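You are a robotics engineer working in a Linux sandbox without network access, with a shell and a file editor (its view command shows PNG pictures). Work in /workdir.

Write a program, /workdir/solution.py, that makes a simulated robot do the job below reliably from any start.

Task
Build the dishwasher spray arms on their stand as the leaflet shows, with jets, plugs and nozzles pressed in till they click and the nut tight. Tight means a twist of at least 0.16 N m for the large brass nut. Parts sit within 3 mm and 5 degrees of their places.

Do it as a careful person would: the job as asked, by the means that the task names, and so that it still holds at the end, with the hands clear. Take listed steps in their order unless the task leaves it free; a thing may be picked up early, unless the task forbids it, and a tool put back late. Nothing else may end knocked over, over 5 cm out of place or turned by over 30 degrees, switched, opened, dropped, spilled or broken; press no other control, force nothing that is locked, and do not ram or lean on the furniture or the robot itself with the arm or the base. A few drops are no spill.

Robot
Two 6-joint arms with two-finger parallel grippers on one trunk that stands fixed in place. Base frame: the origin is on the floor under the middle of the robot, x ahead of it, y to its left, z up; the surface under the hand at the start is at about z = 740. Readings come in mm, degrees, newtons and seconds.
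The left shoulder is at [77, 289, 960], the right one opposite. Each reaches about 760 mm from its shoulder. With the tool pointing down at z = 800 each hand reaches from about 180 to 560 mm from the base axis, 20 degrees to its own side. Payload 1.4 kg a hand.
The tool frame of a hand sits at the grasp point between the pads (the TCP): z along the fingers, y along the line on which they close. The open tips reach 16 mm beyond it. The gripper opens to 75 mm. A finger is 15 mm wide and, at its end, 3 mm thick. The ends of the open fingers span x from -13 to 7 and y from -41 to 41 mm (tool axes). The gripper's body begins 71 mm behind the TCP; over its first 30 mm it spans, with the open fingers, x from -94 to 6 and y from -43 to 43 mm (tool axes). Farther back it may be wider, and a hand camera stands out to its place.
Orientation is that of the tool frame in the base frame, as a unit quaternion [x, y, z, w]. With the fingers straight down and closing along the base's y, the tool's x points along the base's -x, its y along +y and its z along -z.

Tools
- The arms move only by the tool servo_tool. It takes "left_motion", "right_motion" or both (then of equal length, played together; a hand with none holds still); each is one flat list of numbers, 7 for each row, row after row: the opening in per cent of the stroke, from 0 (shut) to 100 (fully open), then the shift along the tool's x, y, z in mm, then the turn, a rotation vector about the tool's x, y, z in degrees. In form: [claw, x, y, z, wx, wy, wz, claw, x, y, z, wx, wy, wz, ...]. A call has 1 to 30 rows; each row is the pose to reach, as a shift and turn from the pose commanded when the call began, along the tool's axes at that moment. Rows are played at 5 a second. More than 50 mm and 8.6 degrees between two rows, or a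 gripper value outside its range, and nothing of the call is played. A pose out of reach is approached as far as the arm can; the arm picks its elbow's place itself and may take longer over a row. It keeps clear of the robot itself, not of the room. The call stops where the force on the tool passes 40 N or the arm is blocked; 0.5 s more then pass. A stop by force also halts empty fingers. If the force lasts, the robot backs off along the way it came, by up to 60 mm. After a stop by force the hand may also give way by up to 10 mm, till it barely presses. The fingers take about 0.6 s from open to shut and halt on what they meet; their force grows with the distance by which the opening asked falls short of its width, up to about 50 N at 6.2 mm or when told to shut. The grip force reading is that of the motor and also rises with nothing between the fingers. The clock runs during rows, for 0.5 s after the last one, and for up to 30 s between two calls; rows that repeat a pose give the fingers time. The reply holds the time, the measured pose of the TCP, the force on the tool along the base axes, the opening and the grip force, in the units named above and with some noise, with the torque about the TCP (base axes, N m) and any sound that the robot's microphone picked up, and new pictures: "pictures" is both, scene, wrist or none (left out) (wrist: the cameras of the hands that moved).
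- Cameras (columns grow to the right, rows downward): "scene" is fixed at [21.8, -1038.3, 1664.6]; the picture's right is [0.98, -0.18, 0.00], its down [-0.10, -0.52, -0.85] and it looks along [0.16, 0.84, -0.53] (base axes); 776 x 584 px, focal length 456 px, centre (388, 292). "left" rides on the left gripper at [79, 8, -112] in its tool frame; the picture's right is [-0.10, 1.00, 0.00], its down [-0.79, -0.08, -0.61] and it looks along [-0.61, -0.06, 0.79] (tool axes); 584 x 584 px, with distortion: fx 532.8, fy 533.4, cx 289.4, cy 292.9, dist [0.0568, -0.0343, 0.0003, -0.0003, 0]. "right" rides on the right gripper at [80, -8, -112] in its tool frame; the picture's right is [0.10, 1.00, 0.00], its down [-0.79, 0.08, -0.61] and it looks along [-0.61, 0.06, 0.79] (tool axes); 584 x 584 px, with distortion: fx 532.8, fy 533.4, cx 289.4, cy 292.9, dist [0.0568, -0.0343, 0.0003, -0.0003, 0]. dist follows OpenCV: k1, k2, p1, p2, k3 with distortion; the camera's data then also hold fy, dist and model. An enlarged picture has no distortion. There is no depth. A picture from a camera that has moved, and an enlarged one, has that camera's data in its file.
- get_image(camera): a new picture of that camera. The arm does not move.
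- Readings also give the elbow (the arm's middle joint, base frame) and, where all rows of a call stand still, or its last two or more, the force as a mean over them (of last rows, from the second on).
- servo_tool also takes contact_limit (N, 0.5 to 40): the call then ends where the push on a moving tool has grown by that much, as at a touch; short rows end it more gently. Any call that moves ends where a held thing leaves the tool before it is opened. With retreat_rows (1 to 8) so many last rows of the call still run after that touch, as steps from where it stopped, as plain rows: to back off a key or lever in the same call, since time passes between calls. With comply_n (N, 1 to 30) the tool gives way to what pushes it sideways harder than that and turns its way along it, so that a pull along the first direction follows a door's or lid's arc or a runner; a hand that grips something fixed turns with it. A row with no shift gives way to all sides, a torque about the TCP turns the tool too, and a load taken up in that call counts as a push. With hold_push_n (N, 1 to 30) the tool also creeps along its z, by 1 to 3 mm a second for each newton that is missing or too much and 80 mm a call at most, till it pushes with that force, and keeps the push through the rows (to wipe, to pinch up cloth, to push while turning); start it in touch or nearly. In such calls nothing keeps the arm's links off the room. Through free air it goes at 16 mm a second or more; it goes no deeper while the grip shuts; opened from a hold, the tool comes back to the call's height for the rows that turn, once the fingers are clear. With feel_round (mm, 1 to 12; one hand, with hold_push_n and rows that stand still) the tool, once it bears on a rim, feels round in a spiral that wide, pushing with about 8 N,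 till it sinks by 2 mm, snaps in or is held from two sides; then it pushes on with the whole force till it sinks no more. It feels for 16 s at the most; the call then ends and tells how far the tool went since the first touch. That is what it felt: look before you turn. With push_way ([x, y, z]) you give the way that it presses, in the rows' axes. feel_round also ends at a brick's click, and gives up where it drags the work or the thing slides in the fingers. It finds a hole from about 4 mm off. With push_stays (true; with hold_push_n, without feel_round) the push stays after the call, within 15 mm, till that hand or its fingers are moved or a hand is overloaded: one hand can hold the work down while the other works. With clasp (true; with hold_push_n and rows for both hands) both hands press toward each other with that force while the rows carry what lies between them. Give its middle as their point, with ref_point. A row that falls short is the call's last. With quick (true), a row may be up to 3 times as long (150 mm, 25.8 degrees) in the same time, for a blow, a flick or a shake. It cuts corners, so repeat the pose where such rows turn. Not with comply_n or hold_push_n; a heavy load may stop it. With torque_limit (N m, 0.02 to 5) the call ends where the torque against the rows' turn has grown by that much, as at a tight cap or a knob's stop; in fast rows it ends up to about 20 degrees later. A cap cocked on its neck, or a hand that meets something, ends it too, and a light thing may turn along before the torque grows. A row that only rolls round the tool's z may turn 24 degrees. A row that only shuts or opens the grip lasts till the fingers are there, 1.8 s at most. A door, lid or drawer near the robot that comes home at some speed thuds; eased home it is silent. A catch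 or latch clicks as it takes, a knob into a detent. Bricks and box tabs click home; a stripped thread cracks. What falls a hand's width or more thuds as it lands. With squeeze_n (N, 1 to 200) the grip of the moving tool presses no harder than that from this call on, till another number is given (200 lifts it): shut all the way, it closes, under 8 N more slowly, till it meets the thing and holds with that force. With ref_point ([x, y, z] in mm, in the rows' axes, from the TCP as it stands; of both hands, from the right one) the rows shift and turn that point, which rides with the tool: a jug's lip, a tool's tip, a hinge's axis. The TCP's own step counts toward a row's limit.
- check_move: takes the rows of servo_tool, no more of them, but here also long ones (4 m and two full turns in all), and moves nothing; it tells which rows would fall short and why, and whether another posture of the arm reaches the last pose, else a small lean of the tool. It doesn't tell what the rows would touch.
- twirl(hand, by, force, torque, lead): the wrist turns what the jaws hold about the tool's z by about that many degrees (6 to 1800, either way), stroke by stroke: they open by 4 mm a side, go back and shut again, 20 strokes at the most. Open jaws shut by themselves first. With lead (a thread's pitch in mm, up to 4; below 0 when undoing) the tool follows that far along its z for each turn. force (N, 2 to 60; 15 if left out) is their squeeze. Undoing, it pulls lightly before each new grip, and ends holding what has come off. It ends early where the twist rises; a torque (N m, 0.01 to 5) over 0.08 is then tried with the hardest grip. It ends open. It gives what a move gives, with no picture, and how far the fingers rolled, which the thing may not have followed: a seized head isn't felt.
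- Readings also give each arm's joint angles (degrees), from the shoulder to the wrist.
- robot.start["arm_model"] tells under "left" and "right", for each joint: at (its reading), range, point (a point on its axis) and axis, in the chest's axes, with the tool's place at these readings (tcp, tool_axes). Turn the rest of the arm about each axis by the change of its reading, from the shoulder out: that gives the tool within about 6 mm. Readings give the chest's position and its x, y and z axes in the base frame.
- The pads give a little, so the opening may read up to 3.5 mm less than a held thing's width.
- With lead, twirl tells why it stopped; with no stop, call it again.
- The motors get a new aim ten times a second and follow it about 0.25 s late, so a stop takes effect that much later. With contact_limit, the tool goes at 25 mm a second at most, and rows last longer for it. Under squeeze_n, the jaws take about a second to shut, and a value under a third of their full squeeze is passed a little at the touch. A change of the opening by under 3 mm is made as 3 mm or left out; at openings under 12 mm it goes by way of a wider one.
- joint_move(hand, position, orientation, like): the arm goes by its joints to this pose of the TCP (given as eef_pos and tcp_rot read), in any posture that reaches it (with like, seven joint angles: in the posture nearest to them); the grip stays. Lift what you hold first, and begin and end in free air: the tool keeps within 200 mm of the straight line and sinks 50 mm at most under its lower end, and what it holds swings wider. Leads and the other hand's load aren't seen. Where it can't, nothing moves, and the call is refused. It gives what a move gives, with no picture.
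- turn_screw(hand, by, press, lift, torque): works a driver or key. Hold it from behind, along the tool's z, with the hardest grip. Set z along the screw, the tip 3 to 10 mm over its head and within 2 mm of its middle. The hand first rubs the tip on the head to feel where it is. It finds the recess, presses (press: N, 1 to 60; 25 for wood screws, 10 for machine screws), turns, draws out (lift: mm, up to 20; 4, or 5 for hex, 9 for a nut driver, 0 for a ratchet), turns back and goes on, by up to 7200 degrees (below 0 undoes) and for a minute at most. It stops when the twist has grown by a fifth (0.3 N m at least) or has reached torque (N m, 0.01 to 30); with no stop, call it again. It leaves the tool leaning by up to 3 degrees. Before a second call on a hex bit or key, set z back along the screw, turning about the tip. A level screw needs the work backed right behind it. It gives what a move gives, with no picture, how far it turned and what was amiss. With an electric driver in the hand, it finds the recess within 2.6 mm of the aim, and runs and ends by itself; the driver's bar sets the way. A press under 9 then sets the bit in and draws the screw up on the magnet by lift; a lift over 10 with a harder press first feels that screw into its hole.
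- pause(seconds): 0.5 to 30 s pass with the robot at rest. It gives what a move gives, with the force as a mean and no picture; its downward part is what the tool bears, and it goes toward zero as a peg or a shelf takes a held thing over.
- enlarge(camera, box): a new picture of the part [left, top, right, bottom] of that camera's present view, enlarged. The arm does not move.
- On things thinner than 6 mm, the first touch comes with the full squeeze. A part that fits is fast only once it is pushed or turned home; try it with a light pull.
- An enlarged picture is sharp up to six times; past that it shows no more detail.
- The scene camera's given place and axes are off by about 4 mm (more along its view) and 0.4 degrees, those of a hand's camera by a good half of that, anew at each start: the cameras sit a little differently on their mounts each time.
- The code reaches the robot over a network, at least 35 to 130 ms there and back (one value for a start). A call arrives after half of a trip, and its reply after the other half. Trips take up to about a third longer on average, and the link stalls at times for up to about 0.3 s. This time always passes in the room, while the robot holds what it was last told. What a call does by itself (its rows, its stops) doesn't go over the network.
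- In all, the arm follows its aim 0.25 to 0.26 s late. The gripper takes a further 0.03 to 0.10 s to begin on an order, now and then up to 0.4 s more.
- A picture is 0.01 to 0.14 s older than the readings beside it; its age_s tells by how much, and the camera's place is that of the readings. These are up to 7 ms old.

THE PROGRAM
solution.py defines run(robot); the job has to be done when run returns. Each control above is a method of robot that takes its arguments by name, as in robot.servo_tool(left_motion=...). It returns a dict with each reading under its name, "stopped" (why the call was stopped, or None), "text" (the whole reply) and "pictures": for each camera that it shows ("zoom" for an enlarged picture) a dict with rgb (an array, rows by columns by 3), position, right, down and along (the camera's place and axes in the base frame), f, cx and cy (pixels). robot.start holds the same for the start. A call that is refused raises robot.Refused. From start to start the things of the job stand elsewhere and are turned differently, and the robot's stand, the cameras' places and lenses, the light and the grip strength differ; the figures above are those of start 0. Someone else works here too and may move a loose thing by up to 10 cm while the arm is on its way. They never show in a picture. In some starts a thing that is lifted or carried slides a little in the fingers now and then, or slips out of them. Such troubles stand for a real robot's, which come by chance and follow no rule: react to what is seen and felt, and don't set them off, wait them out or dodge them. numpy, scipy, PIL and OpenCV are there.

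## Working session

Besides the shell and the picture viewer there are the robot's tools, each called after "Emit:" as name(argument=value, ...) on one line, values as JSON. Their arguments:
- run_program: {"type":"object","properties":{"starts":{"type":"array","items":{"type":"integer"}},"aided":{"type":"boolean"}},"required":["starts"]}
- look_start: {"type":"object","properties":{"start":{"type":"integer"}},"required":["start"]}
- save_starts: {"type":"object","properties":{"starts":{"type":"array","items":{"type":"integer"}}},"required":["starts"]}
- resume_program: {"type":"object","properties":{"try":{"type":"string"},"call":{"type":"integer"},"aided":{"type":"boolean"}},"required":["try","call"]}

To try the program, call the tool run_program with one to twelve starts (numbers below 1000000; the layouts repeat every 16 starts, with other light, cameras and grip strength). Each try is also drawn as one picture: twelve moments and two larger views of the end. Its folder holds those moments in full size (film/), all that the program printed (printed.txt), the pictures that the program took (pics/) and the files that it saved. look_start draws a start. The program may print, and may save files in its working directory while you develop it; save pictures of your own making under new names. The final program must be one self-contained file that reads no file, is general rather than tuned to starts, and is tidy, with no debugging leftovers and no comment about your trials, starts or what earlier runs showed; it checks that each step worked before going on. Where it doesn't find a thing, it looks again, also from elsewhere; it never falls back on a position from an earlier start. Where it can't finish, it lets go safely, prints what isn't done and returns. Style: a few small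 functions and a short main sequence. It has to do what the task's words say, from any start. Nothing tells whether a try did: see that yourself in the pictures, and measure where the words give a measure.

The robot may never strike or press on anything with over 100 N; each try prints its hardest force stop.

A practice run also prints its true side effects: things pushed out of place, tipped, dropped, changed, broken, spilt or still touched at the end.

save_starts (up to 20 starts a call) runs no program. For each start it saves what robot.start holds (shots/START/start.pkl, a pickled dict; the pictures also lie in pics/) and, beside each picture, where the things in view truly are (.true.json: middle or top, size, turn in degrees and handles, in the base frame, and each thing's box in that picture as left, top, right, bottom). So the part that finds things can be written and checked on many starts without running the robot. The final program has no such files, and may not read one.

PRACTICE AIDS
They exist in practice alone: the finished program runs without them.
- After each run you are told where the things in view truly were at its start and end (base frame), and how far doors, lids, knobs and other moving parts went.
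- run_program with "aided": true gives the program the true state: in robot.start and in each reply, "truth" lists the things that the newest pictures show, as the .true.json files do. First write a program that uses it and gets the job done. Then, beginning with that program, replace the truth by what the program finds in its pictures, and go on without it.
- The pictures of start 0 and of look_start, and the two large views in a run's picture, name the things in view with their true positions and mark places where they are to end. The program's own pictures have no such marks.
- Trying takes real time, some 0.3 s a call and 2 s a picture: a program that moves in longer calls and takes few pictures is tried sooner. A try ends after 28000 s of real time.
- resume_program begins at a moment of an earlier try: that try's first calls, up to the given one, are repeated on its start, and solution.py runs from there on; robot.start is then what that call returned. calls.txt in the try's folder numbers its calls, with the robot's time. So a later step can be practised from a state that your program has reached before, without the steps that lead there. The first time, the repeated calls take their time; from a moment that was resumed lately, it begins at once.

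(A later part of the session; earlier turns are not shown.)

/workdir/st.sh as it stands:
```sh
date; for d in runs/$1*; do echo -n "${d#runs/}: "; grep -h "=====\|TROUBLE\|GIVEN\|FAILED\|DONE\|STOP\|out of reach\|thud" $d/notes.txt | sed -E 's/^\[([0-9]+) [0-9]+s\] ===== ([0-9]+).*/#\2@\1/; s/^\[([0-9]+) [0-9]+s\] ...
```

Emit:
run_program(starts=[68,69,70,71,72,73,74,75,76,77,78,79], aided=true)

```text
start 68: the program ran to its end; ended at 865 s after 435 calls; force stops 0; side effects: none; picture: runs/042_start68/film.png
truly, at the start (base frame, mm): spray arm stand middle [526.0, -27.0, 812.0], turned 171.0 degrees; white bearing ring middle [397.0, -292.0, 753.0], turned 12.0 degrees; steel wash arm middle [386.0, -49.0, 765.0], turned -94.0 degrees; orange spacer middle [320.0, -266.0, 755.0], turned -1.0 degrees; green rinse arm middle [322.0, -67.0, 762.0], turned -98.0 degrees; white bearing ring middle [511.0, -441.0, 752.0], turned -8.0 degrees; blue wash jet middle [492.0, 207.0, 756.0], turned 162.0 degrees; blue wash jet middle [382.0, 301.0, 756.0], turned -147.0 degrees; blue wash jet middle [555.0, 323.0, 756.0], turned -145.0 degrees; blue wash jet middle [633.0, 282.0, 748.0], turned 45.0 degrees; blue wash jet middle [540.0, 147.0, 756.0], turned -115.0 degrees; red end plug middle [356.0, 144.0, 750.0], turned 84.0 degrees; red end plug middle [393.0, 172.0, 758.0], turned 176.0 degrees; yellow rinse nozzle middle [475.0, -397.0, 755.0], turned 121.0 degrees; yellow rinse nozzle middle [438.0, -352.0, 755.0], turned 73.0 degrees; yellow rinse nozzle middle [351.0, -381.0, 747.0], turned -48.0 degrees
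truly, at the end (base frame, mm): spray arm stand middle [526.0, -27.0, 812.0], turned 171.0 degrees; white bearing ring middle [525.0, -27.0, 863.0], turned -37.0 degrees; steel wash arm middle [526.0, -27.0, 801.0], turned -32.0 degrees; orange spacer middle [525.0, -27.0, 827.0], turned 80.0 degrees; green rinse arm middle [525.0, -26.0, 850.0], turned 149.0 degrees; blue wash jet middle [463.0, 12.0, 809.0], turned -84.0 degrees; blue wash jet middle [553.0, 322.0, 756.0], turned -134.0 degrees; blue wash jet middle [421.0, 305.0, 756.0], turned -153.0 degrees; blue wash jet middle [633.0, 282.0, 748.0], turned 45.0 degrees; blue wash jet middle [436.0, 29.0, 810.0], turned 30.0 degrees; red end plug middle [356.0, 144.0, 750.0], turned 84.0 degrees; red end plug middle [393.0, 172.0, 758.0], turned 176.0 degrees; yellow rinse nozzle middle [475.0, -397.0, 755.0], turned 121.0 degrees; yellow rinse nozzle middle [438.0, -352.0, 755.0], turned 73.0 degrees; yellow rinse nozzle middle [351.0, -381.0, 747.0], turned -48.0 degrees; yellow rinse nozzle middle [416.0, -487.0, 747.0], turned -160.0 degrees

start 69: the program ran to its end; ended at 576 s after 358 calls; force stops 1, the hardest at 40 N; side effects: none; picture: runs/042_start69/film.png
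truly, at the start (base frame, mm): spray arm stand middle [490.0, 1.0, 812.0], turned -71.0 degrees; white bearing ring middle [340.0, -219.0, 753.0], turned 126.0 degrees; steel wash arm middle [338.0, -12.0, 765.0], turned -88.0 degrees; orange spacer middle [502.0, -427.0, 755.0], turned -15.0 degrees; green rinse arm middle [275.0, -14.0, 762.0], turned -88.0 degrees; white bearing ring middle [524.0, -331.0, 753.0], turned 110.0 degrees; blue wash jet middle [295.0, 339.0, 748.0], turned 81.0 degrees; blue wash jet middle [497.0, 365.0, 756.0], turned -54.0 degrees; blue wash jet middle [453.0, 241.0, 756.0], turned 169.0 degrees; blue wash jet middle [347.0, 232.0, 756.0], turned -92.0 degrees; blue wash jet middle [345.0, 416.0, 748.0], turned 85.0 degrees; blue wash jet middle [379.0, 371.0, 756.0], turned 38.0 degrees; red end plug middle [426.0, 428.0, 750.0], turned 131.0 degrees; yellow rinse nozzle middle [362.0, -293.0, 755.0], turned 51.0 degrees; yellow rinse nozzle middle [281.0, -283.0, 747.0], turned 86.0 degrees; yellow rinse nozzle middle [398.0, -331.0, 755.0], turned -63.0 degrees
truly, at the end (base frame, mm): spray arm stand middle [490.0, 1.0, 812.0], turned -71.0 degrees; white bearing ring middle [490.0, 1.0, 785.0], turned 76.0 degrees; steel wash arm middle [490.0, 1.0, 801.0], turned 100.0 degrees; orange spacer middle [511.0, -420.0, 755.0], turned -4.0 degrees; green rinse arm middle [275.0, -14.0, 762.0], turned -88.0 degrees; white bearing ring middle [525.0, -331.0, 753.0], turned 110.0 degrees; blue wash jet middle [295.0, 339.0, 748.0], turned 81.0 degrees; blue wash jet middle [497.0, 365.0, 756.0], turned -54.0 degrees; blue wash jet middle [453.0, 242.0, 756.0], turned 169.0 degrees; blue wash jet middle [347.0, 233.0, 756.0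], turned -92.0 degrees; blue wash jet middle [345.0, 416.0, 748.0], turned 85.0 degrees; blue wash jet middle [380.0, 371.0, 756.0], turned 38.0 degrees; red end plug middle [514.0, -133.0, 809.0], turned -36.0 degrees; red end plug middle [467.0, 135.0, 809.0], turned -60.0 degrees; yellow rinse nozzle middle [363.0, -292.0, 755.0], turned 50.0 degrees; yellow rinse nozzle middle [281.0, -283.0, 747.0], turned 86.0 degrees
Trouble: the steel wash arm is not held properly.
Trouble: the steel wash arm is not held properly.
Trouble: the fingers do not get round the steel wash arm.
Trouble: the fingers do not get round the red plug.
Trouble: the red plug is not where it was.
Trouble: the fingers do not get round the red plug.
Trouble: the fingers do not get round the orange spacer.
Trouble: the fingers do not get round the orange spacer.

start 70: the program ran to its end; ended at 860 s after 434 calls; force stops 0; side effects: none; picture: runs/042_start70/film.png
truly, at the start (base frame, mm): spray arm stand middle [456.0, 159.0, 812.0], turned -91.0 degrees; white bearing ring middle [277.0, -279.0, 745.0], turned 45.0 degrees; steel wash arm middle [338.0, 140.0, 765.0], turned -90.0 degrees; orange spacer middle [268.0, -64.0, 755.0], turned 169.0 degrees; green rinse arm middle [275.0, 140.0, 762.0], turned -90.0 degrees; white bearing ring middle [364.0, -132.0, 753.0], turned -76.0 degrees; blue wash jet middle [358.0, 347.0, 756.0], turned -1.0 degrees; blue wash jet middle [376.0, 454.0, 756.0], turned 9.0 degrees; blue wash jet middle [409.0, 342.0, 756.0], turned -10.0 degrees; blue wash jet middle [324.0, 512.0, 756.0], turned 1.0 degrees; blue wash jet middle [269.0, 398.0, 748.0], turned 39.0 degrees; blue wash jet middle [521.0, 417.0, 750.0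], turned 14.0 degrees; red end plug middle [491.0, 518.0, 758.0], turned -20.0 degrees; red end plug middle [510.0, 375.0, 758.0], turned -52.0 degrees; yellow rinse nozzle middle [537.0, -231.0, 747.0], turned 117.0 degrees; yellow rinse nozzle middle [537.0, -179.0, 747.0], turned -165.0 degrees
truly, at the end (base frame, mm): spray arm stand middle [456.0, 159.0, 812.0], turned -91.0 degrees; white bearing ring middle [456.0, 159.0, 785.0], turned 160.0 degrees; steel wash arm middle [456.0, 159.0, 801.0], turned -50.0 degrees; orange spacer middle [456.0, 159.0, 827.0], turned -138.0 degrees; green rinse arm middle [456.0, 160.0, 850.0], turned -49.0 degrees; white bearing ring middle [455.0, 160.0, 863.0], turned -82.0 degrees; blue wash jet middle [429.0, 191.0, 809.0], turned -142.0 degrees; blue wash jet middle [378.0, 454.0, 756.0], turned 0.0 degrees; blue wash jet middle [388.0, 240.0, 809.0], turned -113.0 degrees; blue wash jet middle [409.0, 215.0, 810.0], turned -134.0 degrees; blue wash jet middle [269.0, 398.0, 748.0], turned 39.0 degrees; blue wash jet middle [521.0, 417.0, 750.0], turned 14.0 degrees; red end plug middle [491.0, 518.0, 758.0], turned -20.0 degrees; red end plug middle [510.0, 375.0, 758.0], turned -52.0 degrees; yellow rinse nozzle middle [537.0, -231.0, 747.0], turned 117.0 degrees; yellow rinse nozzle middle [537.0, -179.0, 747.0], turned -165.0 degrees

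start 71: the program ran to its end; ended at 927 s after 616 calls; force stops 0; side effects: sa nozzle2 is still touched; picture: runs/042_start71/film.png
truly, at the start (base frame, mm): spray arm stand middle [484.0, -54.0, 812.0], turned -163.0 degrees; white bearing ring middle [495.0, -423.0, 745.0], turned 110.0 degrees; steel wash arm middle [338.0, -10.0, 765.0], turned -90.0 degrees; orange spacer middle [268.0, -318.0, 755.0], turned -150.0 degrees; green rinse arm middle [275.0, -10.0, 762.0], turned -90.0 degrees; white bearing ring middle [367.0, -217.0, 753.0], turned 29.0 degrees; blue wash jet middle [297.0, 287.0, 750.0], turned 179.0 degrees; blue wash jet middle [384.0, 201.0, 756.0], turned 168.0 degrees; blue wash jet middle [584.0, 408.0, 748.0], turned -163.0 degrees; blue wash jet middle [439.0, 194.0, 756.0], turned -175.0 degrees; blue wash jet middle [440.0, 336.0, 756.0], turned -13.0 degrees; blue wash jet middle [378.0, 331.0, 756.0], turned 162.0 degrees; red end plug middle [334.0, 211.0, 758.0], turned -162.0 degrees; red end plug middle [548.0, 239.0, 750.0], turned -26.0 degrees; yellow rinse nozzle middle [288.0, -242.0, 747.0], turned -120.0 degrees; yellow rinse nozzle middle [392.0, -451.0, 747.0], turned 144.0 degrees
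truly, at the end (base frame, mm): spray arm stand middle [484.0, -54.0, 812.0], turned -163.0 degrees; steel wash arm middle [485.0, -53.0, 801.0], turned -174.0 degrees; green rinse arm middle [484.0, -54.0, 852.0], turned 87.0 degrees; white bearing ring middle [368.0, -217.0, 753.0], turned 29.0 degrees; blue wash jet middle [297.0, 287.0, 750.0], turned 179.0 degrees; blue wash jet middle [385.0, 202.0, 756.0], turned 168.0 degrees; blue wash jet middle [584.0, 408.0, 748.0], turned -163.0 degrees; blue wash jet middle [439.0, 195.0, 756.0], turned -175.0 degrees; blue wash jet middle [442.0, 337.0, 756.0], turned -14.0 degrees; blue wash jet middle [379.0, 332.0, 756.0], turned 162.0 degrees; red end plug middle [620.0, -39.0, 809.0], turned 97.0 degrees; red end plug middle [349.0, -68.0, 810.0], turned -22.0 degrees; yellow rinse nozzle middle [481.0, -114.0, 850.0], turned 131.0 degrees; yellow rinse nozzle middle [489.0, 64.0, 873.0], turned -1.0 degrees; rinse nozzle board middle [417.0, -290.0, 750.0], turned -93.0 degrees; arm rest board middle [309.0, -9.0, 747.0], turned -90.0 degrees
Trouble: a yellow nozzle does not click in.
Trouble: a yellow nozzle does not click in.

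start 72: the program ran to its end; ended at 964 s after 557 calls; force stops 0; side effects: sa nut is still touched; picture: runs/042_start72/film.png
truly, at the start (base frame, mm): spray arm stand middle [657.0, 105.0, 812.0], turned 7.0 degrees; white bearing ring middle [414.0, -171.0, 745.0], turned 74.0 degrees; steel wash arm middle [486.0, 49.0, 765.0], turned -95.0 degrees; orange spacer middle [431.0, -284.0, 755.0], turned -159.0 degrees; green rinse arm middle [424.0, 55.0, 762.0], turned -95.0 degrees; white bearing ring middle [592.0, -305.0, 753.0], turned -103.0 degrees; blue wash jet middle [627.0, 404.0, 756.0], turned -152.0 degrees; blue wash jet middle [459.0, 375.0, 748.0], turned -121.0 degrees; blue wash jet middle [513.0, 411.0, 756.0], turned -21.0 degrees; blue wash jet middle [450.0, 310.0, 750.0], turned -162.0 degrees; blue wash jet middle [683.0, 379.0, 748.0], turned -7.0 degrees; blue wash jet middle [544.0, 296.0, 756.0], turned -91.0 degrees; red end plug middle [479.0, 261.0, 758.0], turned -36.0 degrees; red end plug middle [577.0, 257.0, 758.0], turned 90.0 degrees; yellow rinse nozzle middle [527.0, -371.0, 747.0], turned -146.0 degrees; yellow rinse nozzle middle [481.0, -367.0, 747.0], turned -136.0 degrees
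truly, at the end (base frame, mm): spray arm stand middle [620.0, 101.0, 812.0], turned -2.0 degrees; white bearing ring middle [620.0, 102.0, 785.0], turned 121.0 degrees; steel wash arm middle [620.0, 101.0, 801.0], turned -16.0 degrees; orange spacer middle [620.0, 101.0, 827.0], turned -153.0 degrees; green rinse arm middle [620.0, 101.0, 850.0], turned -18.0 degrees; white bearing ring middle [620.0, 101.0, 863.0], turned -67.0 degrees; blue wash jet middle [518.0, 131.0, 810.0], turned -124.0 degrees; blue wash jet middle [580.0, 113.0, 809.0], turned 134.0 degrees; blue wash jet middle [549.0, 122.0, 809.0], turned 84.0 degrees; red end plug middle [480.0, 261.0, 758.0], turned -36.0 degrees; red end plug middle [578.0, 257.0, 758.0], turned 90.0 degrees; yellow rinse nozzle middle [527.0, -371.0, 747.0], turned -146.0 degrees; yellow rinse nozzle middle [481.0, -367.0, 747.0], turned -136.0 degrees; yellow rinse nozzle middle [437.0, -233.0, 747.0], turned -43.0 degrees; yellow rinse nozzle middle [619.0, -206.0, 755.0], turned -122.0 degrees; large brass nut middle [620.0, 101.0, 878.0], turned -42.0 degrees
Trouble: the fingers do not get round the blue jet.
Trouble: the white ring is not where it was.

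start 73: the program ran to its end; ended at 845 s after 616 calls; force stops 0; side effects: sa nozzle3 is still touched; picture: runs/042_start73/film.png
truly, at the start (base frame, mm): spray arm stand middle [527.0, -66.0, 812.0], turned -86.0 degrees; white bearing ring middle [428.0, -466.0, 749.0], turned -16.0 degrees; steel wash arm middle [386.0, -63.0, 765.0], turned -85.0 degrees; orange spacer middle [502.0, -481.0, 755.0], turned -64.0 degrees; green rinse arm middle [313.0, -26.0, 762.0], turned -87.0 degrees; white bearing ring middle [324.0, -316.0, 745.0], turned -153.0 degrees; blue wash jet middle [440.0, 284.0, 756.0], turned -114.0 degrees; blue wash jet middle [527.0, 213.0, 756.0], turned -31.0 degrees; blue wash jet middle [511.0, 161.0, 756.0], turned -9.0 degrees; blue wash jet middle [480.0, 326.0, 756.0], turned -86.0 degrees; blue wash jet middle [481.0, 142.0, 756.0], turned -1.0 degrees; red end plug middle [385.0, 206.0, 750.0], turned -144.0 degrees; yellow rinse nozzle middle [433.0, -339.0, 755.0], turned -14.0 degrees; yellow rinse nozzle middle [500.0, -437.0, 755.0], turned 112.0 degrees; yellow rinse nozzle middle [467.0, -394.0, 755.0], turned 126.0 degrees; yellow rinse nozzle middle [485.0, -269.0, 755.0], turned 56.0 degrees
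truly, at the end (base frame, mm): spray arm stand middle [527.0, -66.0, 812.0], turned -86.0 degrees; white bearing ring middle [527.0, -66.0, 785.0], turned 114.0 degrees; steel wash arm middle [527.0, -66.0, 801.0], turned 168.0 degrees; orange spacer middle [528.0, -66.0, 827.0], turned 11.0 degrees; green rinse arm middle [528.0, -67.0, 850.0], turned 160.0 degrees; white bearing ring middle [324.0, -316.0, 745.0], turned -153.0 degrees; red end plug middle [394.0, -38.0, 809.0], turned 140.0 degrees; red end plug middle [660.0, -94.0, 810.0], turned 74.0 degrees; yellow rinse nozzle middle [433.0, -339.0, 755.0], turned -14.0 degrees; yellow rinse nozzle middle [415.0, -26.0, 856.0], turned -97.0 degrees; yellow rinse nozzle middle [467.0, -394.0, 755.0], turned 126.0 degrees; yellow rinse nozzle middle [509.0, -125.0, 862.0], turned -100.0 degrees; large brass nut middle [483.0, -312.0, 755.0], turned 3.0 degrees; arm rest board middle [356.0, -65.0, 747.0], turned -85.0 degrees; rinse nozzle board middle [470.0, -350.0, 750.0], turned -90.0 degrees; spray arm leaflet middle [748.0, 6.0, 873.0], turned -90.0 degrees
Trouble: a yellow nozzle does not click in.
Trouble: a yellow nozzle does not click in.

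start 74: the program ran to its end; ended at 1000 s after 512 calls; force stops 0; side effects: none; picture: runs/042_start74/film.png
truly, at the start (base frame, mm): spray arm stand middle [531.0, 53.0, 812.0], turned -77.0 degrees; white bearing ring middle [517.0, -326.0, 745.0], turned 110.0 degrees; steel wash arm middle [386.0, 82.0, 765.0], turned -84.0 degrees; orange spacer middle [327.0, -223.0, 755.0], turned -102.0 degrees; green rinse arm middle [324.0, 75.0, 762.0], turned -84.0 degrees; white bearing ring middle [357.0, -323.0, 745.0], turned -37.0 degrees; blue wash jet middle [411.0, 459.0, 756.0], turned 174.0 degrees; blue wash jet middle [361.0, 473.0, 748.0], turned -76.0 degrees; blue wash jet middle [492.0, 372.0, 756.0], turned 152.0 degrees; blue wash jet middle [549.0, 412.0, 756.0], turned -84.0 degrees; blue wash jet middle [511.0, 452.0, 756.0], turned -127.0 degrees; blue wash jet middle [476.0, 329.0, 756.0], turned -149.0 degrees; red end plug middle [427.0, 378.0, 758.0], turned 85.0 degrees; red end plug middle [392.0, 299.0, 758.0], turned -133.0 degrees; yellow rinse nozzle middle [403.0, -136.0, 755.0], turned -69.0 degrees; yellow rinse nozzle middle [383.0, -196.0, 755.0], turned -89.0 degrees
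truly, at the end (base frame, mm): spray arm stand middle [531.0, 53.0, 812.0], turned -77.0 degrees; white bearing ring middle [530.0, 53.0, 863.0], turned 92.0 degrees; steel wash arm middle [531.0, 53.0, 801.0], turned -35.0 degrees; orange spacer middle [531.0, 53.0, 827.0], turned -59.0 degrees; green rinse arm middle [531.0, 54.0, 850.0], turned -33.0 degrees; blue wash jet middle [411.0, 458.0, 756.0], turned 173.0 degrees; blue wash jet middle [361.0, 473.0, 748.0], turned -76.0 degrees; blue wash jet middle [470.0, 95.0, 809.0], turned -126.0 degrees; blue wash jet middle [496.0, 77.0, 810.0], turned -150.0 degrees; blue wash jet middle [512.0, 450.0, 756.0], turned -127.0 degrees; blue wash jet middle [444.0, 113.0, 809.0], turned -140.0 degrees; red end plug middle [427.0, 376.0, 758.0], turned 85.0 degrees; red end plug middle [391.0, 297.0, 758.0], turned -134.0 degrees; yellow rinse nozzle middle [403.0, -136.0, 755.0], turned -69.0 degrees; yellow rinse nozzle middle [383.0, -196.0, 755.0], turned -89.0 degrees; yellow rinse nozzle middle [581.0, -290.0, 747.0], turned 56.0 degrees
Trouble: the fingers do not get round the blue jet.
Trouble: the fingers do not get round the blue jet.
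Trouble: the fingers do not get round the blue jet.
Trouble: the fingers do not get round the blue jet.

start 75: the program ran to its end; ended at 896 s after 614 calls; force stops 0; side effects: none; picture: runs/042_start75/film.png
truly, at the start (base frame, mm): spray arm stand middle [474.0, -70.0, 812.0], turned -97.0 degrees; white bearing ring middle [268.0, -350.0, 745.0], turned -128.0 degrees; steel wash arm middle [338.0, -60.0, 765.0], turned -90.0 degrees; orange spacer middle [431.0, -347.0, 763.0], turned -111.0 degrees; green rinse arm middle [254.0, -31.0, 759.0], turned -95.0 degrees; white bearing ring middle [269.0, -458.0, 745.0], turned -169.0 degrees; blue wash jet middle [440.0, 370.0, 748.0], turned -79.0 degrees; blue wash jet middle [504.0, 195.0, 756.0], turned -158.0 degrees; blue wash jet middle [333.0, 319.0, 756.0], turned -76.0 degrees; blue wash jet middle [439.0, 283.0, 756.0], turned -160.0 degrees; blue wash jet middle [259.0, 265.0, 748.0], turned 41.0 degrees; red end plug middle [500.0, 306.0, 758.0], turned 96.0 degrees; red end plug middle [555.0, 161.0, 750.0], turned -133.0 degrees; yellow rinse nozzle middle [429.0, -499.0, 747.0], turned 34.0 degrees; yellow rinse nozzle middle [467.0, -470.0, 747.0], turned 28.0 degrees; yellow rinse nozzle middle [428.0, -479.0, 747.0], turned 93.0 degrees
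truly, at the end (base frame, mm): spray arm stand middle [474.0, -70.0, 812.0], turned -97.0 degrees; white bearing ring middle [268.0, -350.0, 745.0], turned -128.0 degrees; steel wash arm middle [474.0, -69.0, 801.0], turned -171.0 degrees; orange spacer middle [474.0, -70.0, 827.0], turned -49.0 degrees; green rinse arm middle [474.0, -69.0, 850.0], turned -104.0 degrees; blue wash jet middle [440.0, 370.0, 748.0], turned -79.0 degrees; blue wash jet middle [502.0, 242.0, 756.0], turned -173.0 degrees; blue wash jet middle [502.0, 194.0, 756.0], turned -176.0 degrees; blue wash jet middle [333.0, 317.0, 756.0], turned -84.0 degrees; blue wash jet middle [437.0, 283.0, 756.0], turned -175.0 degrees; blue wash jet middle [259.0, 265.0, 748.0], turned 41.0 degrees; red end plug middle [608.0, -47.0, 809.0], turned 144.0 degrees; red end plug middle [340.0, -91.0, 809.0], turned -78.0 degrees; yellow rinse nozzle middle [435.0, -403.0, 755.0], turned -141.0 degrees; yellow rinse nozzle middle [501.0, -501.0, 747.0], turned -62.0 degrees; yellow rinse nozzle middle [504.0, 47.0, 856.0], turned 166.0 degrees
Trouble: a yellow nozzle does not click in.
Trouble: the yellow nozzle is not where it was.
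Trouble: a yellow nozzle does not click in.

start 76: the program ran to its end; ended at 923 s after 466 calls; force stops 0; side effects: none; picture: runs/042_start76/film.png
truly, at the start (base frame, mm): spray arm stand middle [528.0, -74.0, 812.0], turned -21.0 degrees; white bearing ring middle [496.0, -222.0, 753.0], turned -156.0 degrees; steel wash arm middle [391.0, -29.0, 765.0], turned -90.0 degrees; orange spacer middle [595.0, -244.0, 753.0], turned -85.0 degrees; green rinse arm middle [328.0, -29.0, 762.0], turned -90.0 degrees; white bearing ring middle [321.0, -337.0, 745.0], turned -147.0 degrees; blue wash jet middle [408.0, 408.0, 748.0], turned -87.0 degrees; blue wash jet middle [329.0, 255.0, 748.0], turned -28.0 degrees; blue wash jet middle [452.0, 280.0, 756.0], turned -79.0 degrees; blue wash jet middle [407.0, 197.0, 756.0], turned 33.0 degrees; blue wash jet middle [466.0, 351.0, 756.0], turned -51.0 degrees; red end plug middle [564.0, 416.0, 750.0], turned 84.0 degrees; red end plug middle [480.0, 194.0, 758.0], turned 19.0 degrees; yellow rinse nozzle middle [344.0, -288.0, 747.0], turned -80.0 degrees; yellow rinse nozzle middle [459.0, -424.0, 747.0], turned -84.0 degrees; yellow rinse nozzle middle [377.0, -433.0, 747.0], turned 154.0 degrees
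truly, at the end (base frame, mm): spray arm stand middle [528.0, -74.0, 812.0], turned -21.0 degrees; steel wash arm middle [528.0, -74.0, 801.0], turned 133.0 degrees; orange spacer middle [528.0, -74.0, 827.0], turned 155.0 degrees; green rinse arm middle [529.0, -74.0, 850.0], turned 133.0 degrees; white bearing ring middle [528.0, -75.0, 863.0], turned 166.0 degrees; blue wash jet middle [408.0, 408.0, 748.0], turned -87.0 degrees; blue wash jet middle [455.0, 3.0, 809.0], turned -175.0 degrees; blue wash jet middle [499.0, -43.0, 809.0], turned -137.0 degrees; blue wash jet middle [452.0, 280.0, 756.0], turned -79.0 degrees; blue wash jet middle [477.0, -20.0, 809.0], turned -155.0 degrees; blue wash jet middle [466.0, 351.0, 756.0], turned -51.0 degrees; red end plug middle [564.0, 416.0, 750.0], turned 84.0 degrees; red end plug middle [480.0, 194.0, 758.0], turned 19.0 degrees; yellow rinse nozzle middle [344.0, -288.0, 747.0], turned -80.0 degrees; yellow rinse nozzle middle [459.0, -424.0, 747.0], turned -84.0 degrees; yellow rinse nozzle middle [376.0, -437.0, 747.0], turned -122.0 degrees

start 77: the program ran to its end; ended at 658 s after 405 calls; force stops 0; side effects: none; picture: runs/042_start77/film.png
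truly, at the start (base frame, mm): spray arm stand middle [515.0, 49.0, 812.0], turned -97.0 degrees; white bearing ring middle [527.0, -425.0, 745.0], turned 48.0 degrees; steel wash arm middle [388.0, -10.0, 765.0], turned -90.0 degrees; orange spacer middle [310.0, -418.0, 755.0], turned 74.0 degrees; green rinse arm middle [325.0, -10.0, 762.0], turned -90.0 degrees; white bearing ring middle [438.0, -295.0, 753.0], turned 36.0 degrees; blue wash jet middle [431.0, 338.0, 756.0], turned 141.0 degrees; blue wash jet middle [545.0, 399.0, 748.0], turned 86.0 degrees; blue wash jet middle [361.0, 310.0, 748.0], turned 69.0 degrees; blue wash jet middle [450.0, 192.0, 756.0], turned -85.0 degrees; blue wash jet middle [389.0, 358.0, 756.0], turned -43.0 degrees; blue wash jet middle [584.0, 216.0, 750.0], turned -9.0 degrees; red end plug middle [499.0, 360.0, 758.0], turned -1.0 degrees; red end plug middle [334.0, 193.0, 750.0], turned 12.0 degrees; yellow rinse nozzle middle [335.0, -356.0, 747.0], turned -63.0 degrees; yellow rinse nozzle middle [509.0, -210.0, 755.0], turned -167.0 degrees
truly, at the end (base frame, mm): spray arm stand middle [515.0, 49.0, 812.0], turned -97.0 degrees; white bearing ring middle [527.0, -425.0, 745.0], turned 48.0 degrees; steel wash arm middle [516.0, 50.0, 801.0], turned -152.0 degrees; green rinse arm middle [515.0, 49.0, 850.0], turned 5.0 degrees; white bearing ring middle [515.0, 49.0, 785.0], turned 85.0 degrees; blue wash jet middle [431.0, 338.0, 756.0], turned 141.0 degrees; blue wash jet middle [545.0, 399.0, 748.0], turned 86.0 degrees; blue wash jet middle [361.0, 310.0, 748.0], turned 69.0 degrees; blue wash jet middle [450.0, 192.0, 756.0], turned -85.0 degrees; blue wash jet middle [389.0, 358.0, 756.0], turned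 -43.0 degrees; blue wash jet middle [584.0, 216.0, 750.0], turned -9.0 degrees; red end plug middle [636.0, 113.0, 809.0], turned -140.0 degrees; red end plug middle [396.0, -14.0, 810.0], turned 165.0 degrees; yellow rinse nozzle middle [339.0, -352.0, 747.0], turned 29.0 degrees; yellow rinse nozzle middle [509.0, -210.0, 755.0], turned -168.0 degrees; yellow rinse nozzle middle [309.0, -239.0, 747.0], turned 33.0 degrees
Trouble: the green rinse arm does not go on the spindle.
Trouble: a yellow nozzle does not click in.
Trouble: the green rinse arm was not seen on the stand.
Trouble: the place of the yellow nozzle is out of reach.
Trouble: the place of the yellow nozzle is out of reach.
Trouble: the place of the yellow nozzle is out of reach.
Trouble: the place of the yellow nozzle is out of reach.
Trouble: the place of the yellow nozzle is out of reach.

start 78: the program ran to its end; ended at 921 s after 472 calls; force stops 0; side effects: sa nut is still touched; picture: runs/042_start78/film.png
truly, at the start (base frame, mm): spray arm stand middle [486.0, 95.0, 812.0], turned 163.0 degrees; white bearing ring middle [277.0, -364.0, 745.0], turned -8.0 degrees; steel wash arm middle [348.0, 44.0, 765.0], turned -88.0 degrees; orange spacer middle [261.0, -174.0, 755.0], turned -138.0 degrees; green rinse arm middle [285.0, 42.0, 762.0], turned -88.0 degrees; white bearing ring middle [409.0, -160.0, 753.0], turned -45.0 degrees; blue wash jet middle [481.0, 435.0, 756.0], turned -82.0 degrees; blue wash jet middle [370.0, 324.0, 756.0], turned -57.0 degrees; blue wash jet middle [426.0, 337.0, 756.0], turned -22.0 degrees; blue wash jet middle [337.0, 390.0, 756.0], turned -51.0 degrees; blue wash jet middle [334.0, 245.0, 756.0], turned 79.0 degrees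; red end plug middle [409.0, 411.0, 758.0], turned 99.0 degrees; yellow rinse nozzle middle [297.0, -304.0, 747.0], turned -26.0 degrees; yellow rinse nozzle middle [528.0, -340.0, 747.0], turned -98.0 degrees; yellow rinse nozzle middle [377.0, -216.0, 755.0], turned 30.0 degrees; yellow rinse nozzle middle [426.0, -318.0, 755.0], turned 36.0 degrees
truly, at the end (base frame, mm): spray arm stand middle [486.0, 95.0, 812.0], turned 163.0 degrees; white bearing ring middle [485.0, 95.0, 863.0], turned -10.0 degrees; steel wash arm middle [485.0, 96.0, 801.0], turned -89.0 degrees; orange spacer middle [486.0, 95.0, 827.0], turned -49.0 degrees; green rinse arm middle [486.0, 95.0, 850.0], turned 91.0 degrees; white bearing ring middle [485.0, 95.0, 785.0], turned -41.0 degrees; blue wash jet middle [483.0, 169.0, 810.0], turned -147.0 degrees; blue wash jet middle [488.0, -10.0, 810.0], turned 67.0 degrees; blue wash jet middle [487.0, 22.0, 810.0], turned 168.0 degrees; red end plug middle [409.0, 411.0, 758.0], turned 99.0 degrees; yellow rinse nozzle middle [297.0, -304.0, 747.0], turned -26.0 degrees; yellow rinse nozzle middle [528.0, -340.0, 747.0], turned -98.0 degrees; yellow rinse nozzle middle [378.0, -216.0, 755.0], turned 30.0 degrees; yellow rinse nozzle middle [426.0, -318.0, 755.0], turned 36.0 degrees; large brass nut middle [486.0, 95.0, 876.0], turned -87.0 degrees; spray arm leaflet middle [696.0, 121.0, 873.0], turned -89.0 degrees
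Trouble: the white ring does not go on the spindle.
Trouble: the fingers do not get round the blue jet.

start 79: the program ran to its end; ended at 893 s after 635 calls; force stops 0; side effects: sa nozzle2 is still touched; picture: runs/042_start79/film.png
truly, at the start (base frame, mm): spray arm stand middle [518.0, -52.0, 812.0], turned -98.0 degrees; white bearing ring middle [333.0, -333.0, 745.0], turned 179.0 degrees; steel wash arm middle [388.0, 2.0, 765.0], turned -88.0 degrees; orange spacer middle [427.0, -430.0, 755.0], turned 133.0 degrees; green rinse arm middle [325.0, -1.0, 762.0], turned -88.0 degrees; white bearing ring middle [534.0, -448.0, 745.0], turned -89.0 degrees; blue wash jet middle [398.0, 222.0, 756.0], turned 62.0 degrees; blue wash jet middle [486.0, 352.0, 756.0], turned 74.0 degrees; blue wash jet middle [348.0, 227.0, 750.0], turned 148.0 degrees; blue wash jet middle [396.0, 351.0, 756.0], turned -2.0 degrees; blue wash jet middle [490.0, 212.0, 756.0], turned 123.0 degrees; red end plug middle [528.0, 382.0, 758.0], turned -116.0 degrees; red end plug middle [447.0, 377.0, 758.0], turned -86.0 degrees; yellow rinse nozzle middle [571.0, -305.0, 755.0], turned 163.0 degrees; yellow rinse nozzle middle [427.0, -262.0, 755.0], turned 138.0 degrees; yellow rinse nozzle middle [490.0, -366.0, 755.0], turned 146.0 degrees
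truly, at the end (base frame, mm): spray arm stand middle [518.0, -52.0, 812.0], turned -98.0 degrees; white bearing ring middle [333.0, -333.0, 745.0], turned 179.0 degrees; steel wash arm middle [518.0, -51.0, 801.0], turned -168.0 degrees; orange spacer middle [519.0, -51.0, 827.0], turned 115.0 degrees; green rinse arm middle [518.0, -52.0, 852.0], turned -164.0 degrees; white bearing ring middle [518.0, -52.0, 785.0], turned -86.0 degrees; blue wash jet middle [398.0, 222.0, 756.0], turned 58.0 degrees; blue wash jet middle [486.0, 352.0, 756.0], turned 73.0 degrees; blue wash jet middle [348.0, 227.0, 750.0], turned 148.0 degrees; blue wash jet middle [396.0, 351.0, 756.0], turned -10.0 degrees; red end plug middle [385.0, -79.0, 809.0], turned 178.0 degrees; red end plug middle [652.0, -24.0, 809.0], turned -63.0 degrees; yellow rinse nozzle middle [572.0, -305.0, 755.0], turned 163.0 degrees; yellow rinse nozzle middle [427.0, -262.0, 755.0], turned 138.0 degrees; yellow rinse nozzle middle [400.0, -80.0, 852.0], turned -55.0 degrees; yellow rinse nozzle middle [373.0, -426.0, 747.0], turned 114.0 degrees
Trouble: the orange spacer is not where it was.
Trouble: a yellow nozzle does not click in.
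Trouble: a yellow nozzle does not click in.
Trouble: a yellow nozzle does not click in.
```

```bash
cd /workdir; bash st.sh 042
```

```text
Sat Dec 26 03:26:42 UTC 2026
042_start68: #0@0 #1@30 #2@76 #3@76 #4@94 #5@113 #6@140 #7@186 #13@239 #14@257 #19@278 #20@284 #21@300 #22@324 @429 STOP r torque grew by the amount asked; the com #23@432 @435 DONE [435 1265s] DO
042_start69: #0@0 #1@30 #2@76 #3@76 #4@100 @112 !steel wash arm is not held properly  @113 STOP l held thing left the tool; the commanded  @115 !steel wash arm is not held properly  @139 !fingers do not get round the steel wash arm  @162 STOP l force on the tool passed its limit at 40 #11@165 #12@204 @229 !fingers do not get round the red plug  @233 !red plug is not where it was  @251 !fingers do not get round the red plug  #13@320 @338 !fingers do not get round the orange spacer  @358 !fingers do not get round the orange spacer  @358 FAILED e(f"the fingers do not get round the {th     note('TROUBLE', trouble, '' if isinstance(troubl     if _state['troubles'] > TROUBLES: raise Keyboard 
042_start70: #0@0 #1@30 #2@83 #3@83 #4@108 #5@130 #6@187 #7@218 #13@247 #14@267 #19@288 #20@294 #21@313 #22@343 @428 STOP l torque grew by the amount asked; the com #23@431 @434 DONE [434 1313s] DO
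042_start71: #0@0 #1@30 #2@78 #3@78 #4@102 #11@124 #12@164 #13@229 #14@252 #15@275 #16@308 @425 TROUBLE a yellow nozzle does not click in  #17@467 @582 TROUBLE a yellow nozzle does not click in  @615 FAILED ~~~~~~^^^^^^^^^^^^^^^^^^^^^^^^^^^^^^^^^^ 
042_start72: #0@0 #1@30 #2@84 #3@99 #4@122 #5@142 #6@183 #7@216 @233 !fingers do not get round the blue jet  #13@279 #14@326 #19@346 #20@352 @355 !white ring is not where it was  #21@406 #22@464 @556 FAILED n grip 
042_start73: #0@0 #1@30 #2@78 #3@78 #4@100 #11@119 #12@150 #13@199 #14@223 #15@241 @339 TROUBLE a yellow nozzle does not click in  @451 TROUBLE a yellow nozzle does not click in  #16@536 @615 FAILED )]) 
042_start74: #0@0 #1@30 #2@76 #3@76 #4@96 #5@117 @132 !fingers do not get round the blue jet  @146 !fingers do not get round the blue jet  @160 !fingers do not get round the blue jet  #6@209 #7@257 @269 !fingers do not get round the blue jet  #13@300 #14@328 #19@350 #20@356 #21@375 #22@401 @506 STOP l torque grew by the amount asked; the com #23@509 @512 DONE [512 1399s] DO
042_start75: #0@0 #1@30 #2@76 #3@76 #4@98 #11@118 #12@155 #13@210 #14@230 #15@251 @347 TROUBLE a yellow nozzle does not click in  #16@434 @441 !yellow nozzle is not where it was  @529 TROUBLE a yellow nozzle does not click in  #17@592 @613 FAILED llow 
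042_start76: #0@0 #1@30 #2@77 #3@77 #4@98 #5@122 #6@169 #7@212 #13@257 #14@296 #19@318 #20@324 #21@343 #22@369 @460 STOP r torque grew by the amount asked; the com #23@463 @466 DONE [466 1395s] DO
042_start77: #0@0 #1@30 #2@73 #3@73 #4@94 #11@116 #12@151 #13@225 #14@245 @267 !green rinse arm does not go on the spindle  #15@280 @365 TROUBLE a yellow nozzle does not click in  @373 !green rinse arm was not seen on the stand  @375 !place of the yellow nozzle is out of reach  @383 !place of the yellow nozzle is out of reach  @391 !place of the yellow nozzle is out of reach  @399 !place of the yellow nozzle is out of reach  @399 GIVEN UP nozzle 1 #16@405 @405 !place of the yellow nozzle is out of reach  @405 FAILED Trouble(f"the place of the {shape.name}  <run_path>.Trouble: the place of the yellow nozzle i     note('TROUBLE', trouble, '' if isinstance(troubl     if _state['troubles'] > TROUBLES: raise Keyboard 
042_start78: #0@0 #1@30 #2@85 #3@85 @105 !white ring does not go on the spindle  #4@117 #5@139 #6@170 #7@222 @236 !fingers do not get round the blue jet  #13@288 #14@314 #19@334 #20@344 #21@364 #22@387 @471 FAILED llow 
042_start79: #0@0 #1@30 #2@74 #3@74 #4@101 #11@121 #12@161 #13@214 @217 !orange spacer is not where it was  #14@248 #15@269 @374 TROUBLE a yellow nozzle does not click in  @466 TROUBLE a yellow nozzle does not click in  @591 TROUBLE a yellow nozzle does not click in  @634 FAILED ure([*(middle - half), *(middle + half)] 
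```

```bash
cd /workdir; for s in 71 73; do echo == $s; sed -n '/===== 15/,$p' runs/042_start$s/notes.txt | grep "descended\|miss \|push 21\|snap\|landing\|=====\|TROUBLE\|holes\|setting" | awk '/landing/{l=$0;next} /descended/{print l} {print}' | sed 's/ [0-9]*s\]/]/; s/  */ /g' | cut -c1-130 | head -62; done
```

```text
== 71
[275] ===== 15 nozzle 1 cpu 70
[275] holes [0.43 1.01 0.42 7. ]
[285] setting right 0.47
[297] landing 0.42 3.86
[301] descended [ 0.04 0.04 -11.9 ] [-2.9, -5.1, 2.5]
[302] miss [-0.06 0.27 0.05] [-6.8 -1.79] [ 0.07 -0.23 -11.86] 0.77
[305] TEXT heard: snap
[308] ===== 16 nozzle 2 cpu 72
[308] holes [0.43 1.01 7. ]
[340] setting right 0.46
[350] landing 0.05 4.85
[353] descended [ 0.2 -0.06 -4.49] [-3.7, -6.5, 2.1]
[354] miss [-0.48 -0.58 0.03] [-4.71 -2.73] [ 0.62 0.57 -4.33] 0.35
[358] push 21 [-2.48 -1.99 -8.31] [-0.6, 0.3, 23.1] 12.4
[360] miss [-0.56 -0.24 0.08] [-6.04 -1.84] [-0.74 -3.13 -7.31] 0.35
[378] landing 0.57 4.19
[381] descended [ 0.07 -0.42 -6.92] [-3.0, -5.6, 1.8]
[382] miss [ 0.59 -0.45 -9.17] [ 1.62 -0.62] [-0.24 -0.06 2.31] 0.45
[385] miss [ 0.17 -3.18 -10.07] [-4.91 -3.01] [-13.21 -0.68 -26.96] 0.23
[404] landing 0.44 1.17
[407] descended [ 0.16 0.31 -6.05] [-2.9, -6.4, 1.6]
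[408] miss [-0.25 -1. -8.03] [1.94 0.08] [0.73 1.26 1.97] 0.46
[413] miss [ 0.32 -1.02 -6.99] [1.99 0.2 ] [0.62 2.49 1.81] 0.46
[416] miss [ 0.77 -1.57 -7.33] [2.14 0.25] [0.47 4.18 1.59] 0.46
[423] miss [ 3.55 -3.18 -11.25] [-6.13 2.24] [-14.63 -0.25 -28.13] 0.24
[425] TROUBLE a yellow nozzle does not click in 
[429] holes [0.47 7. 7. ]
[429] setting right 0.27
[451] setting right 0.58
[458] landing 0.33 5.14
[461] descended [-0.36 0.03 -3.52] [-9.2, -0.1, 3.6]
[462] miss [-0.19 0.03 0.25] [-4.67 -0.95] [-0.11 0.05 -3.81] 0.73
[464] TEXT heard: snap
[467] ===== 17 nozzle 3 cpu 132
[467] holes [7 7] -120 [0.42 0.28]
[476] holes [0.35 0.29]
[499] setting right 0.29
[511] landing 0.43 3.95
[515] descended [ -0.83 0.76 -12.08] [-3.5, -4.2, 1.4]
[516] miss [-2.09 12.9 0.05] [ 9.08 -1.49] [ -0.05 -12.37 -12.62] 0.91
[519] miss [1.28 7.78 9.85] [10.59 -0.93] [ -4.38 -19.9 -21.61] 0.15
[523] push 21 [ -7.85 0.03 -15.64] [-1.1, 0.9, 23.3] 12.4
[525] miss [ 1.81 8.85 10.48] [12.42 -0.73] [ -4.35 -21.32 -30.25] 0.18
[531] landing 0.08 6.97
[535] descended [ -0.08 0.17 -12.15] [-4.2, -4.5, 1.2]
[536] miss [-0.7 -3.28 0.28] [ 8.17 -1.58] [ 0.47 3.34 -12.29] 0.8
[541] miss [ 0.08 -2.01 -2.78] [ 6.39 -1.04] [ 0.93 5.17 -9.73] 0.71
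[546] miss [ 0.75 -2.27 -1.18] [7.25 0.68] [ 0.46 7.55 -10.45] 0.8
[562] landing 0.31 4.38
[566] descended [ -0.63 0.09 -12. ] [-4.9, -3.6, 1.4]
[567] miss [-1.43 -8.24 -0.37] [7.82 0.83] [ 0.21 8.71 -12.05] 0.82
[571] miss [-0.42 -7.54 -0.35] [7.24 1.09] [ -0.41 16.19 -11.05] 0.84
[576] miss [ 0.05 -7.54 0.13] [6.55 1.98] [ -1.92 23.58 -11.94] 0.82
[582] TROUBLE a yellow nozzle does not click in 
[584] holes [0.83 1.59]
[584] setting right 0.86
[600] setting right 0.66
[609] landing 0.44 3.14
[612] descended [ 0.58 -0.14 -5.93] [-4.8, -4.7, 1.3]
[613] miss [ 0.13 -0.11 -0.53] [6.05 0.97] [ 0.33 -0.27 -5.1 ] 0.75
[615] TEXT heard: snap
== 73
[241] ===== 15 nozzle 1 cpu 65
[241] holes [0.53 7. 0.45 7. ]
[252] setting right 0.39
[264] landing 0.51 3.95
[268] descended [ 0.73 0.36 -10.58] [-1.8, -3.5, 1.4]
[269] miss [ 0.22 -3.35 1.07] [-6.34 -1.91] [ 0.67 4.17 -11.03] 0.76
[274] miss [-0.31 -2.95 1.84] [-6.53 -2.29] [ 1.18 7.3 -11.24] 0.77
[279] miss [ 0.1 -2.55 1.52] [-6.04 -2.56] [ 1.41 10.16 -10.45] 0.79
[293] landing 0.5 5.11
[297] descended [ 0.74 -0.07 -11.46] [-1.9, -4.6, 2.0]
[298] miss [ 0.31 -1.69 4.04] [-8.95 -1.38] [ 1.18 1.89 -15.23] 0.77
[303] miss [ 2.22 -2.01 -0.23] [-5.55 0.49] [-0.58 4.61 -9.7 ] 0.77
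[308] miss [-0.25 3.91 0.22] [-5.77 0.55] [-0.52 0.82 -9.41] 0.8
[318] landing 0.39 5.15
[322] descended [ 0.76 0.73 -10.62] [-2.6, -5.2, 2.7]
[323] miss [ 1.96 -11.47 0.69] [-7.42 -1.17] [ 0.28 12.3 -11.25] 0.76
[328] miss [ 1.35 -10.55 -0.27] [-6.12 0.55] [ 1.04 22.86 -9.54] 0.81
[333] miss [ 0.28 -10.51 1.35] [-6.69 0.57] [ 3.02 32.8 -10.25] 0.86
[339] TROUBLE a yellow nozzle does not click in 
[341] holes [0.39 7. 0.36 7. ]
[341] setting right 0.29
[364] setting left 0.37
[379] landing 0.12 4.43
[383] descended [ 1.24 -1.03 -11.97] [-7.9, 2.7, 0.6]
[384] miss [ 1.64 -6.36 -0.46] [-7.01 -0.52] [ -0.2 5.5 -11.59] 0.81
[388] miss [ 0.82 -5.7 0.97] [-9.7 1.47] [ -0.18 11.11 -13.34] 0.78
[393] miss [-0.07 -5.59 0.76] [-8.88 4.12] [ 1.07 16.32 -13.39] 0.79
[405] landing 0.36 2.66
[409] descended [ 2.94 -1.76 -11.24] [-7.9, 3.5, 0.5]
[410] miss [ 4.56 -7.42 0.41] [-10.43 3.47] [ -1.07 5.67 -12.93] 0.76
[413] miss [ 0.06 -5.88 1.44] [-10.03 2.29] [ -0.42 11.47 -12.65] 0.79
[418] miss [-1.1 -5.34 -0.54] [-5.92 3.46] [ 0.99 16.79 -10.37] 0.96
[430] landing 0.34 3.9
[434] descended [ 0.61 -0.21 -11.94] [-7.3, 1.5, 0.6]
[435] miss [ 1.75 -6.53 0.38] [-8.33 0.83] [ -0.77 6.43 -12.57] 0.75
[440] miss [ 0.23 -6.83 -0.95] [-5.78 3.58] [ -0.13 13.48 -10.85] 0.9
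[445] miss [-0.2 -6.66 -1.05] [-5.29 3.76] [ 1.44 19.77 -9.8 ] 0.93
[451] TROUBLE a yellow nozzle does not click in 
[453] holes [0.7 7. 0.51 7. ]
[453] setting left 0.53
[471] setting right 0.35
[491] landing 0.27 4.05
[495] descended [ 0.1 -0.39 -11.24] [-4.9, -1.7, 2.5]
[496] miss [0.81 4.07 2.87] [-10.85 -4.39] [ 0.03 -4.26 -14.27] 0.86
[501] miss [0.73 3.78 2.88] [-9.72 -5.15] [ 0.17 -8.11 -14.46] 0.84
[505] miss [-0.53 3.14 2.04] [-7.85 -2.18] [ 1.07 -11.17 -14. ] 0.92
[526] landing 0.49 4.25
[530] descended [ 0.41 0.94 -11.14] [-6.3, -1.5, 1.3]
[531] miss [-0.16 -0.44 0.66] [-7.07 0.21] [ 0.67 1.34 -11.63] 0.91
[533] TEXT heard: snap
[536] ===== 16 nozzle 2 cpu 96
[536] holes [0.55 7. 7. ]
[560] setting right 0.48
[572] landing 0.46 5.25
[575] descended [-0.26 0.64 -4.54] [-6.1, -0.6, 3.4]
[576] miss [-1.26 0.07 1.14] [-4.31 -0.36] [ 1.16 0.59 -5.45] 0.36
[581] miss [-0.18 1.22 0.81] [-4.14 -0.79] [ 1.05 -0.21 -5.13] 0.36
[586] miss [ 0.57 1.15 -3.38] [-2.08 -0.94] [-0. -0.39 -0.94] 0.32
[590] push 21 [-2.7 0.01 -9.96] [-2.6, -1.2, 23.9] 12.2
[592] miss [-0.77 1.11 0.85] [-5.58 1.12] [ 0.83 5.06 -7.65] 0.34
```

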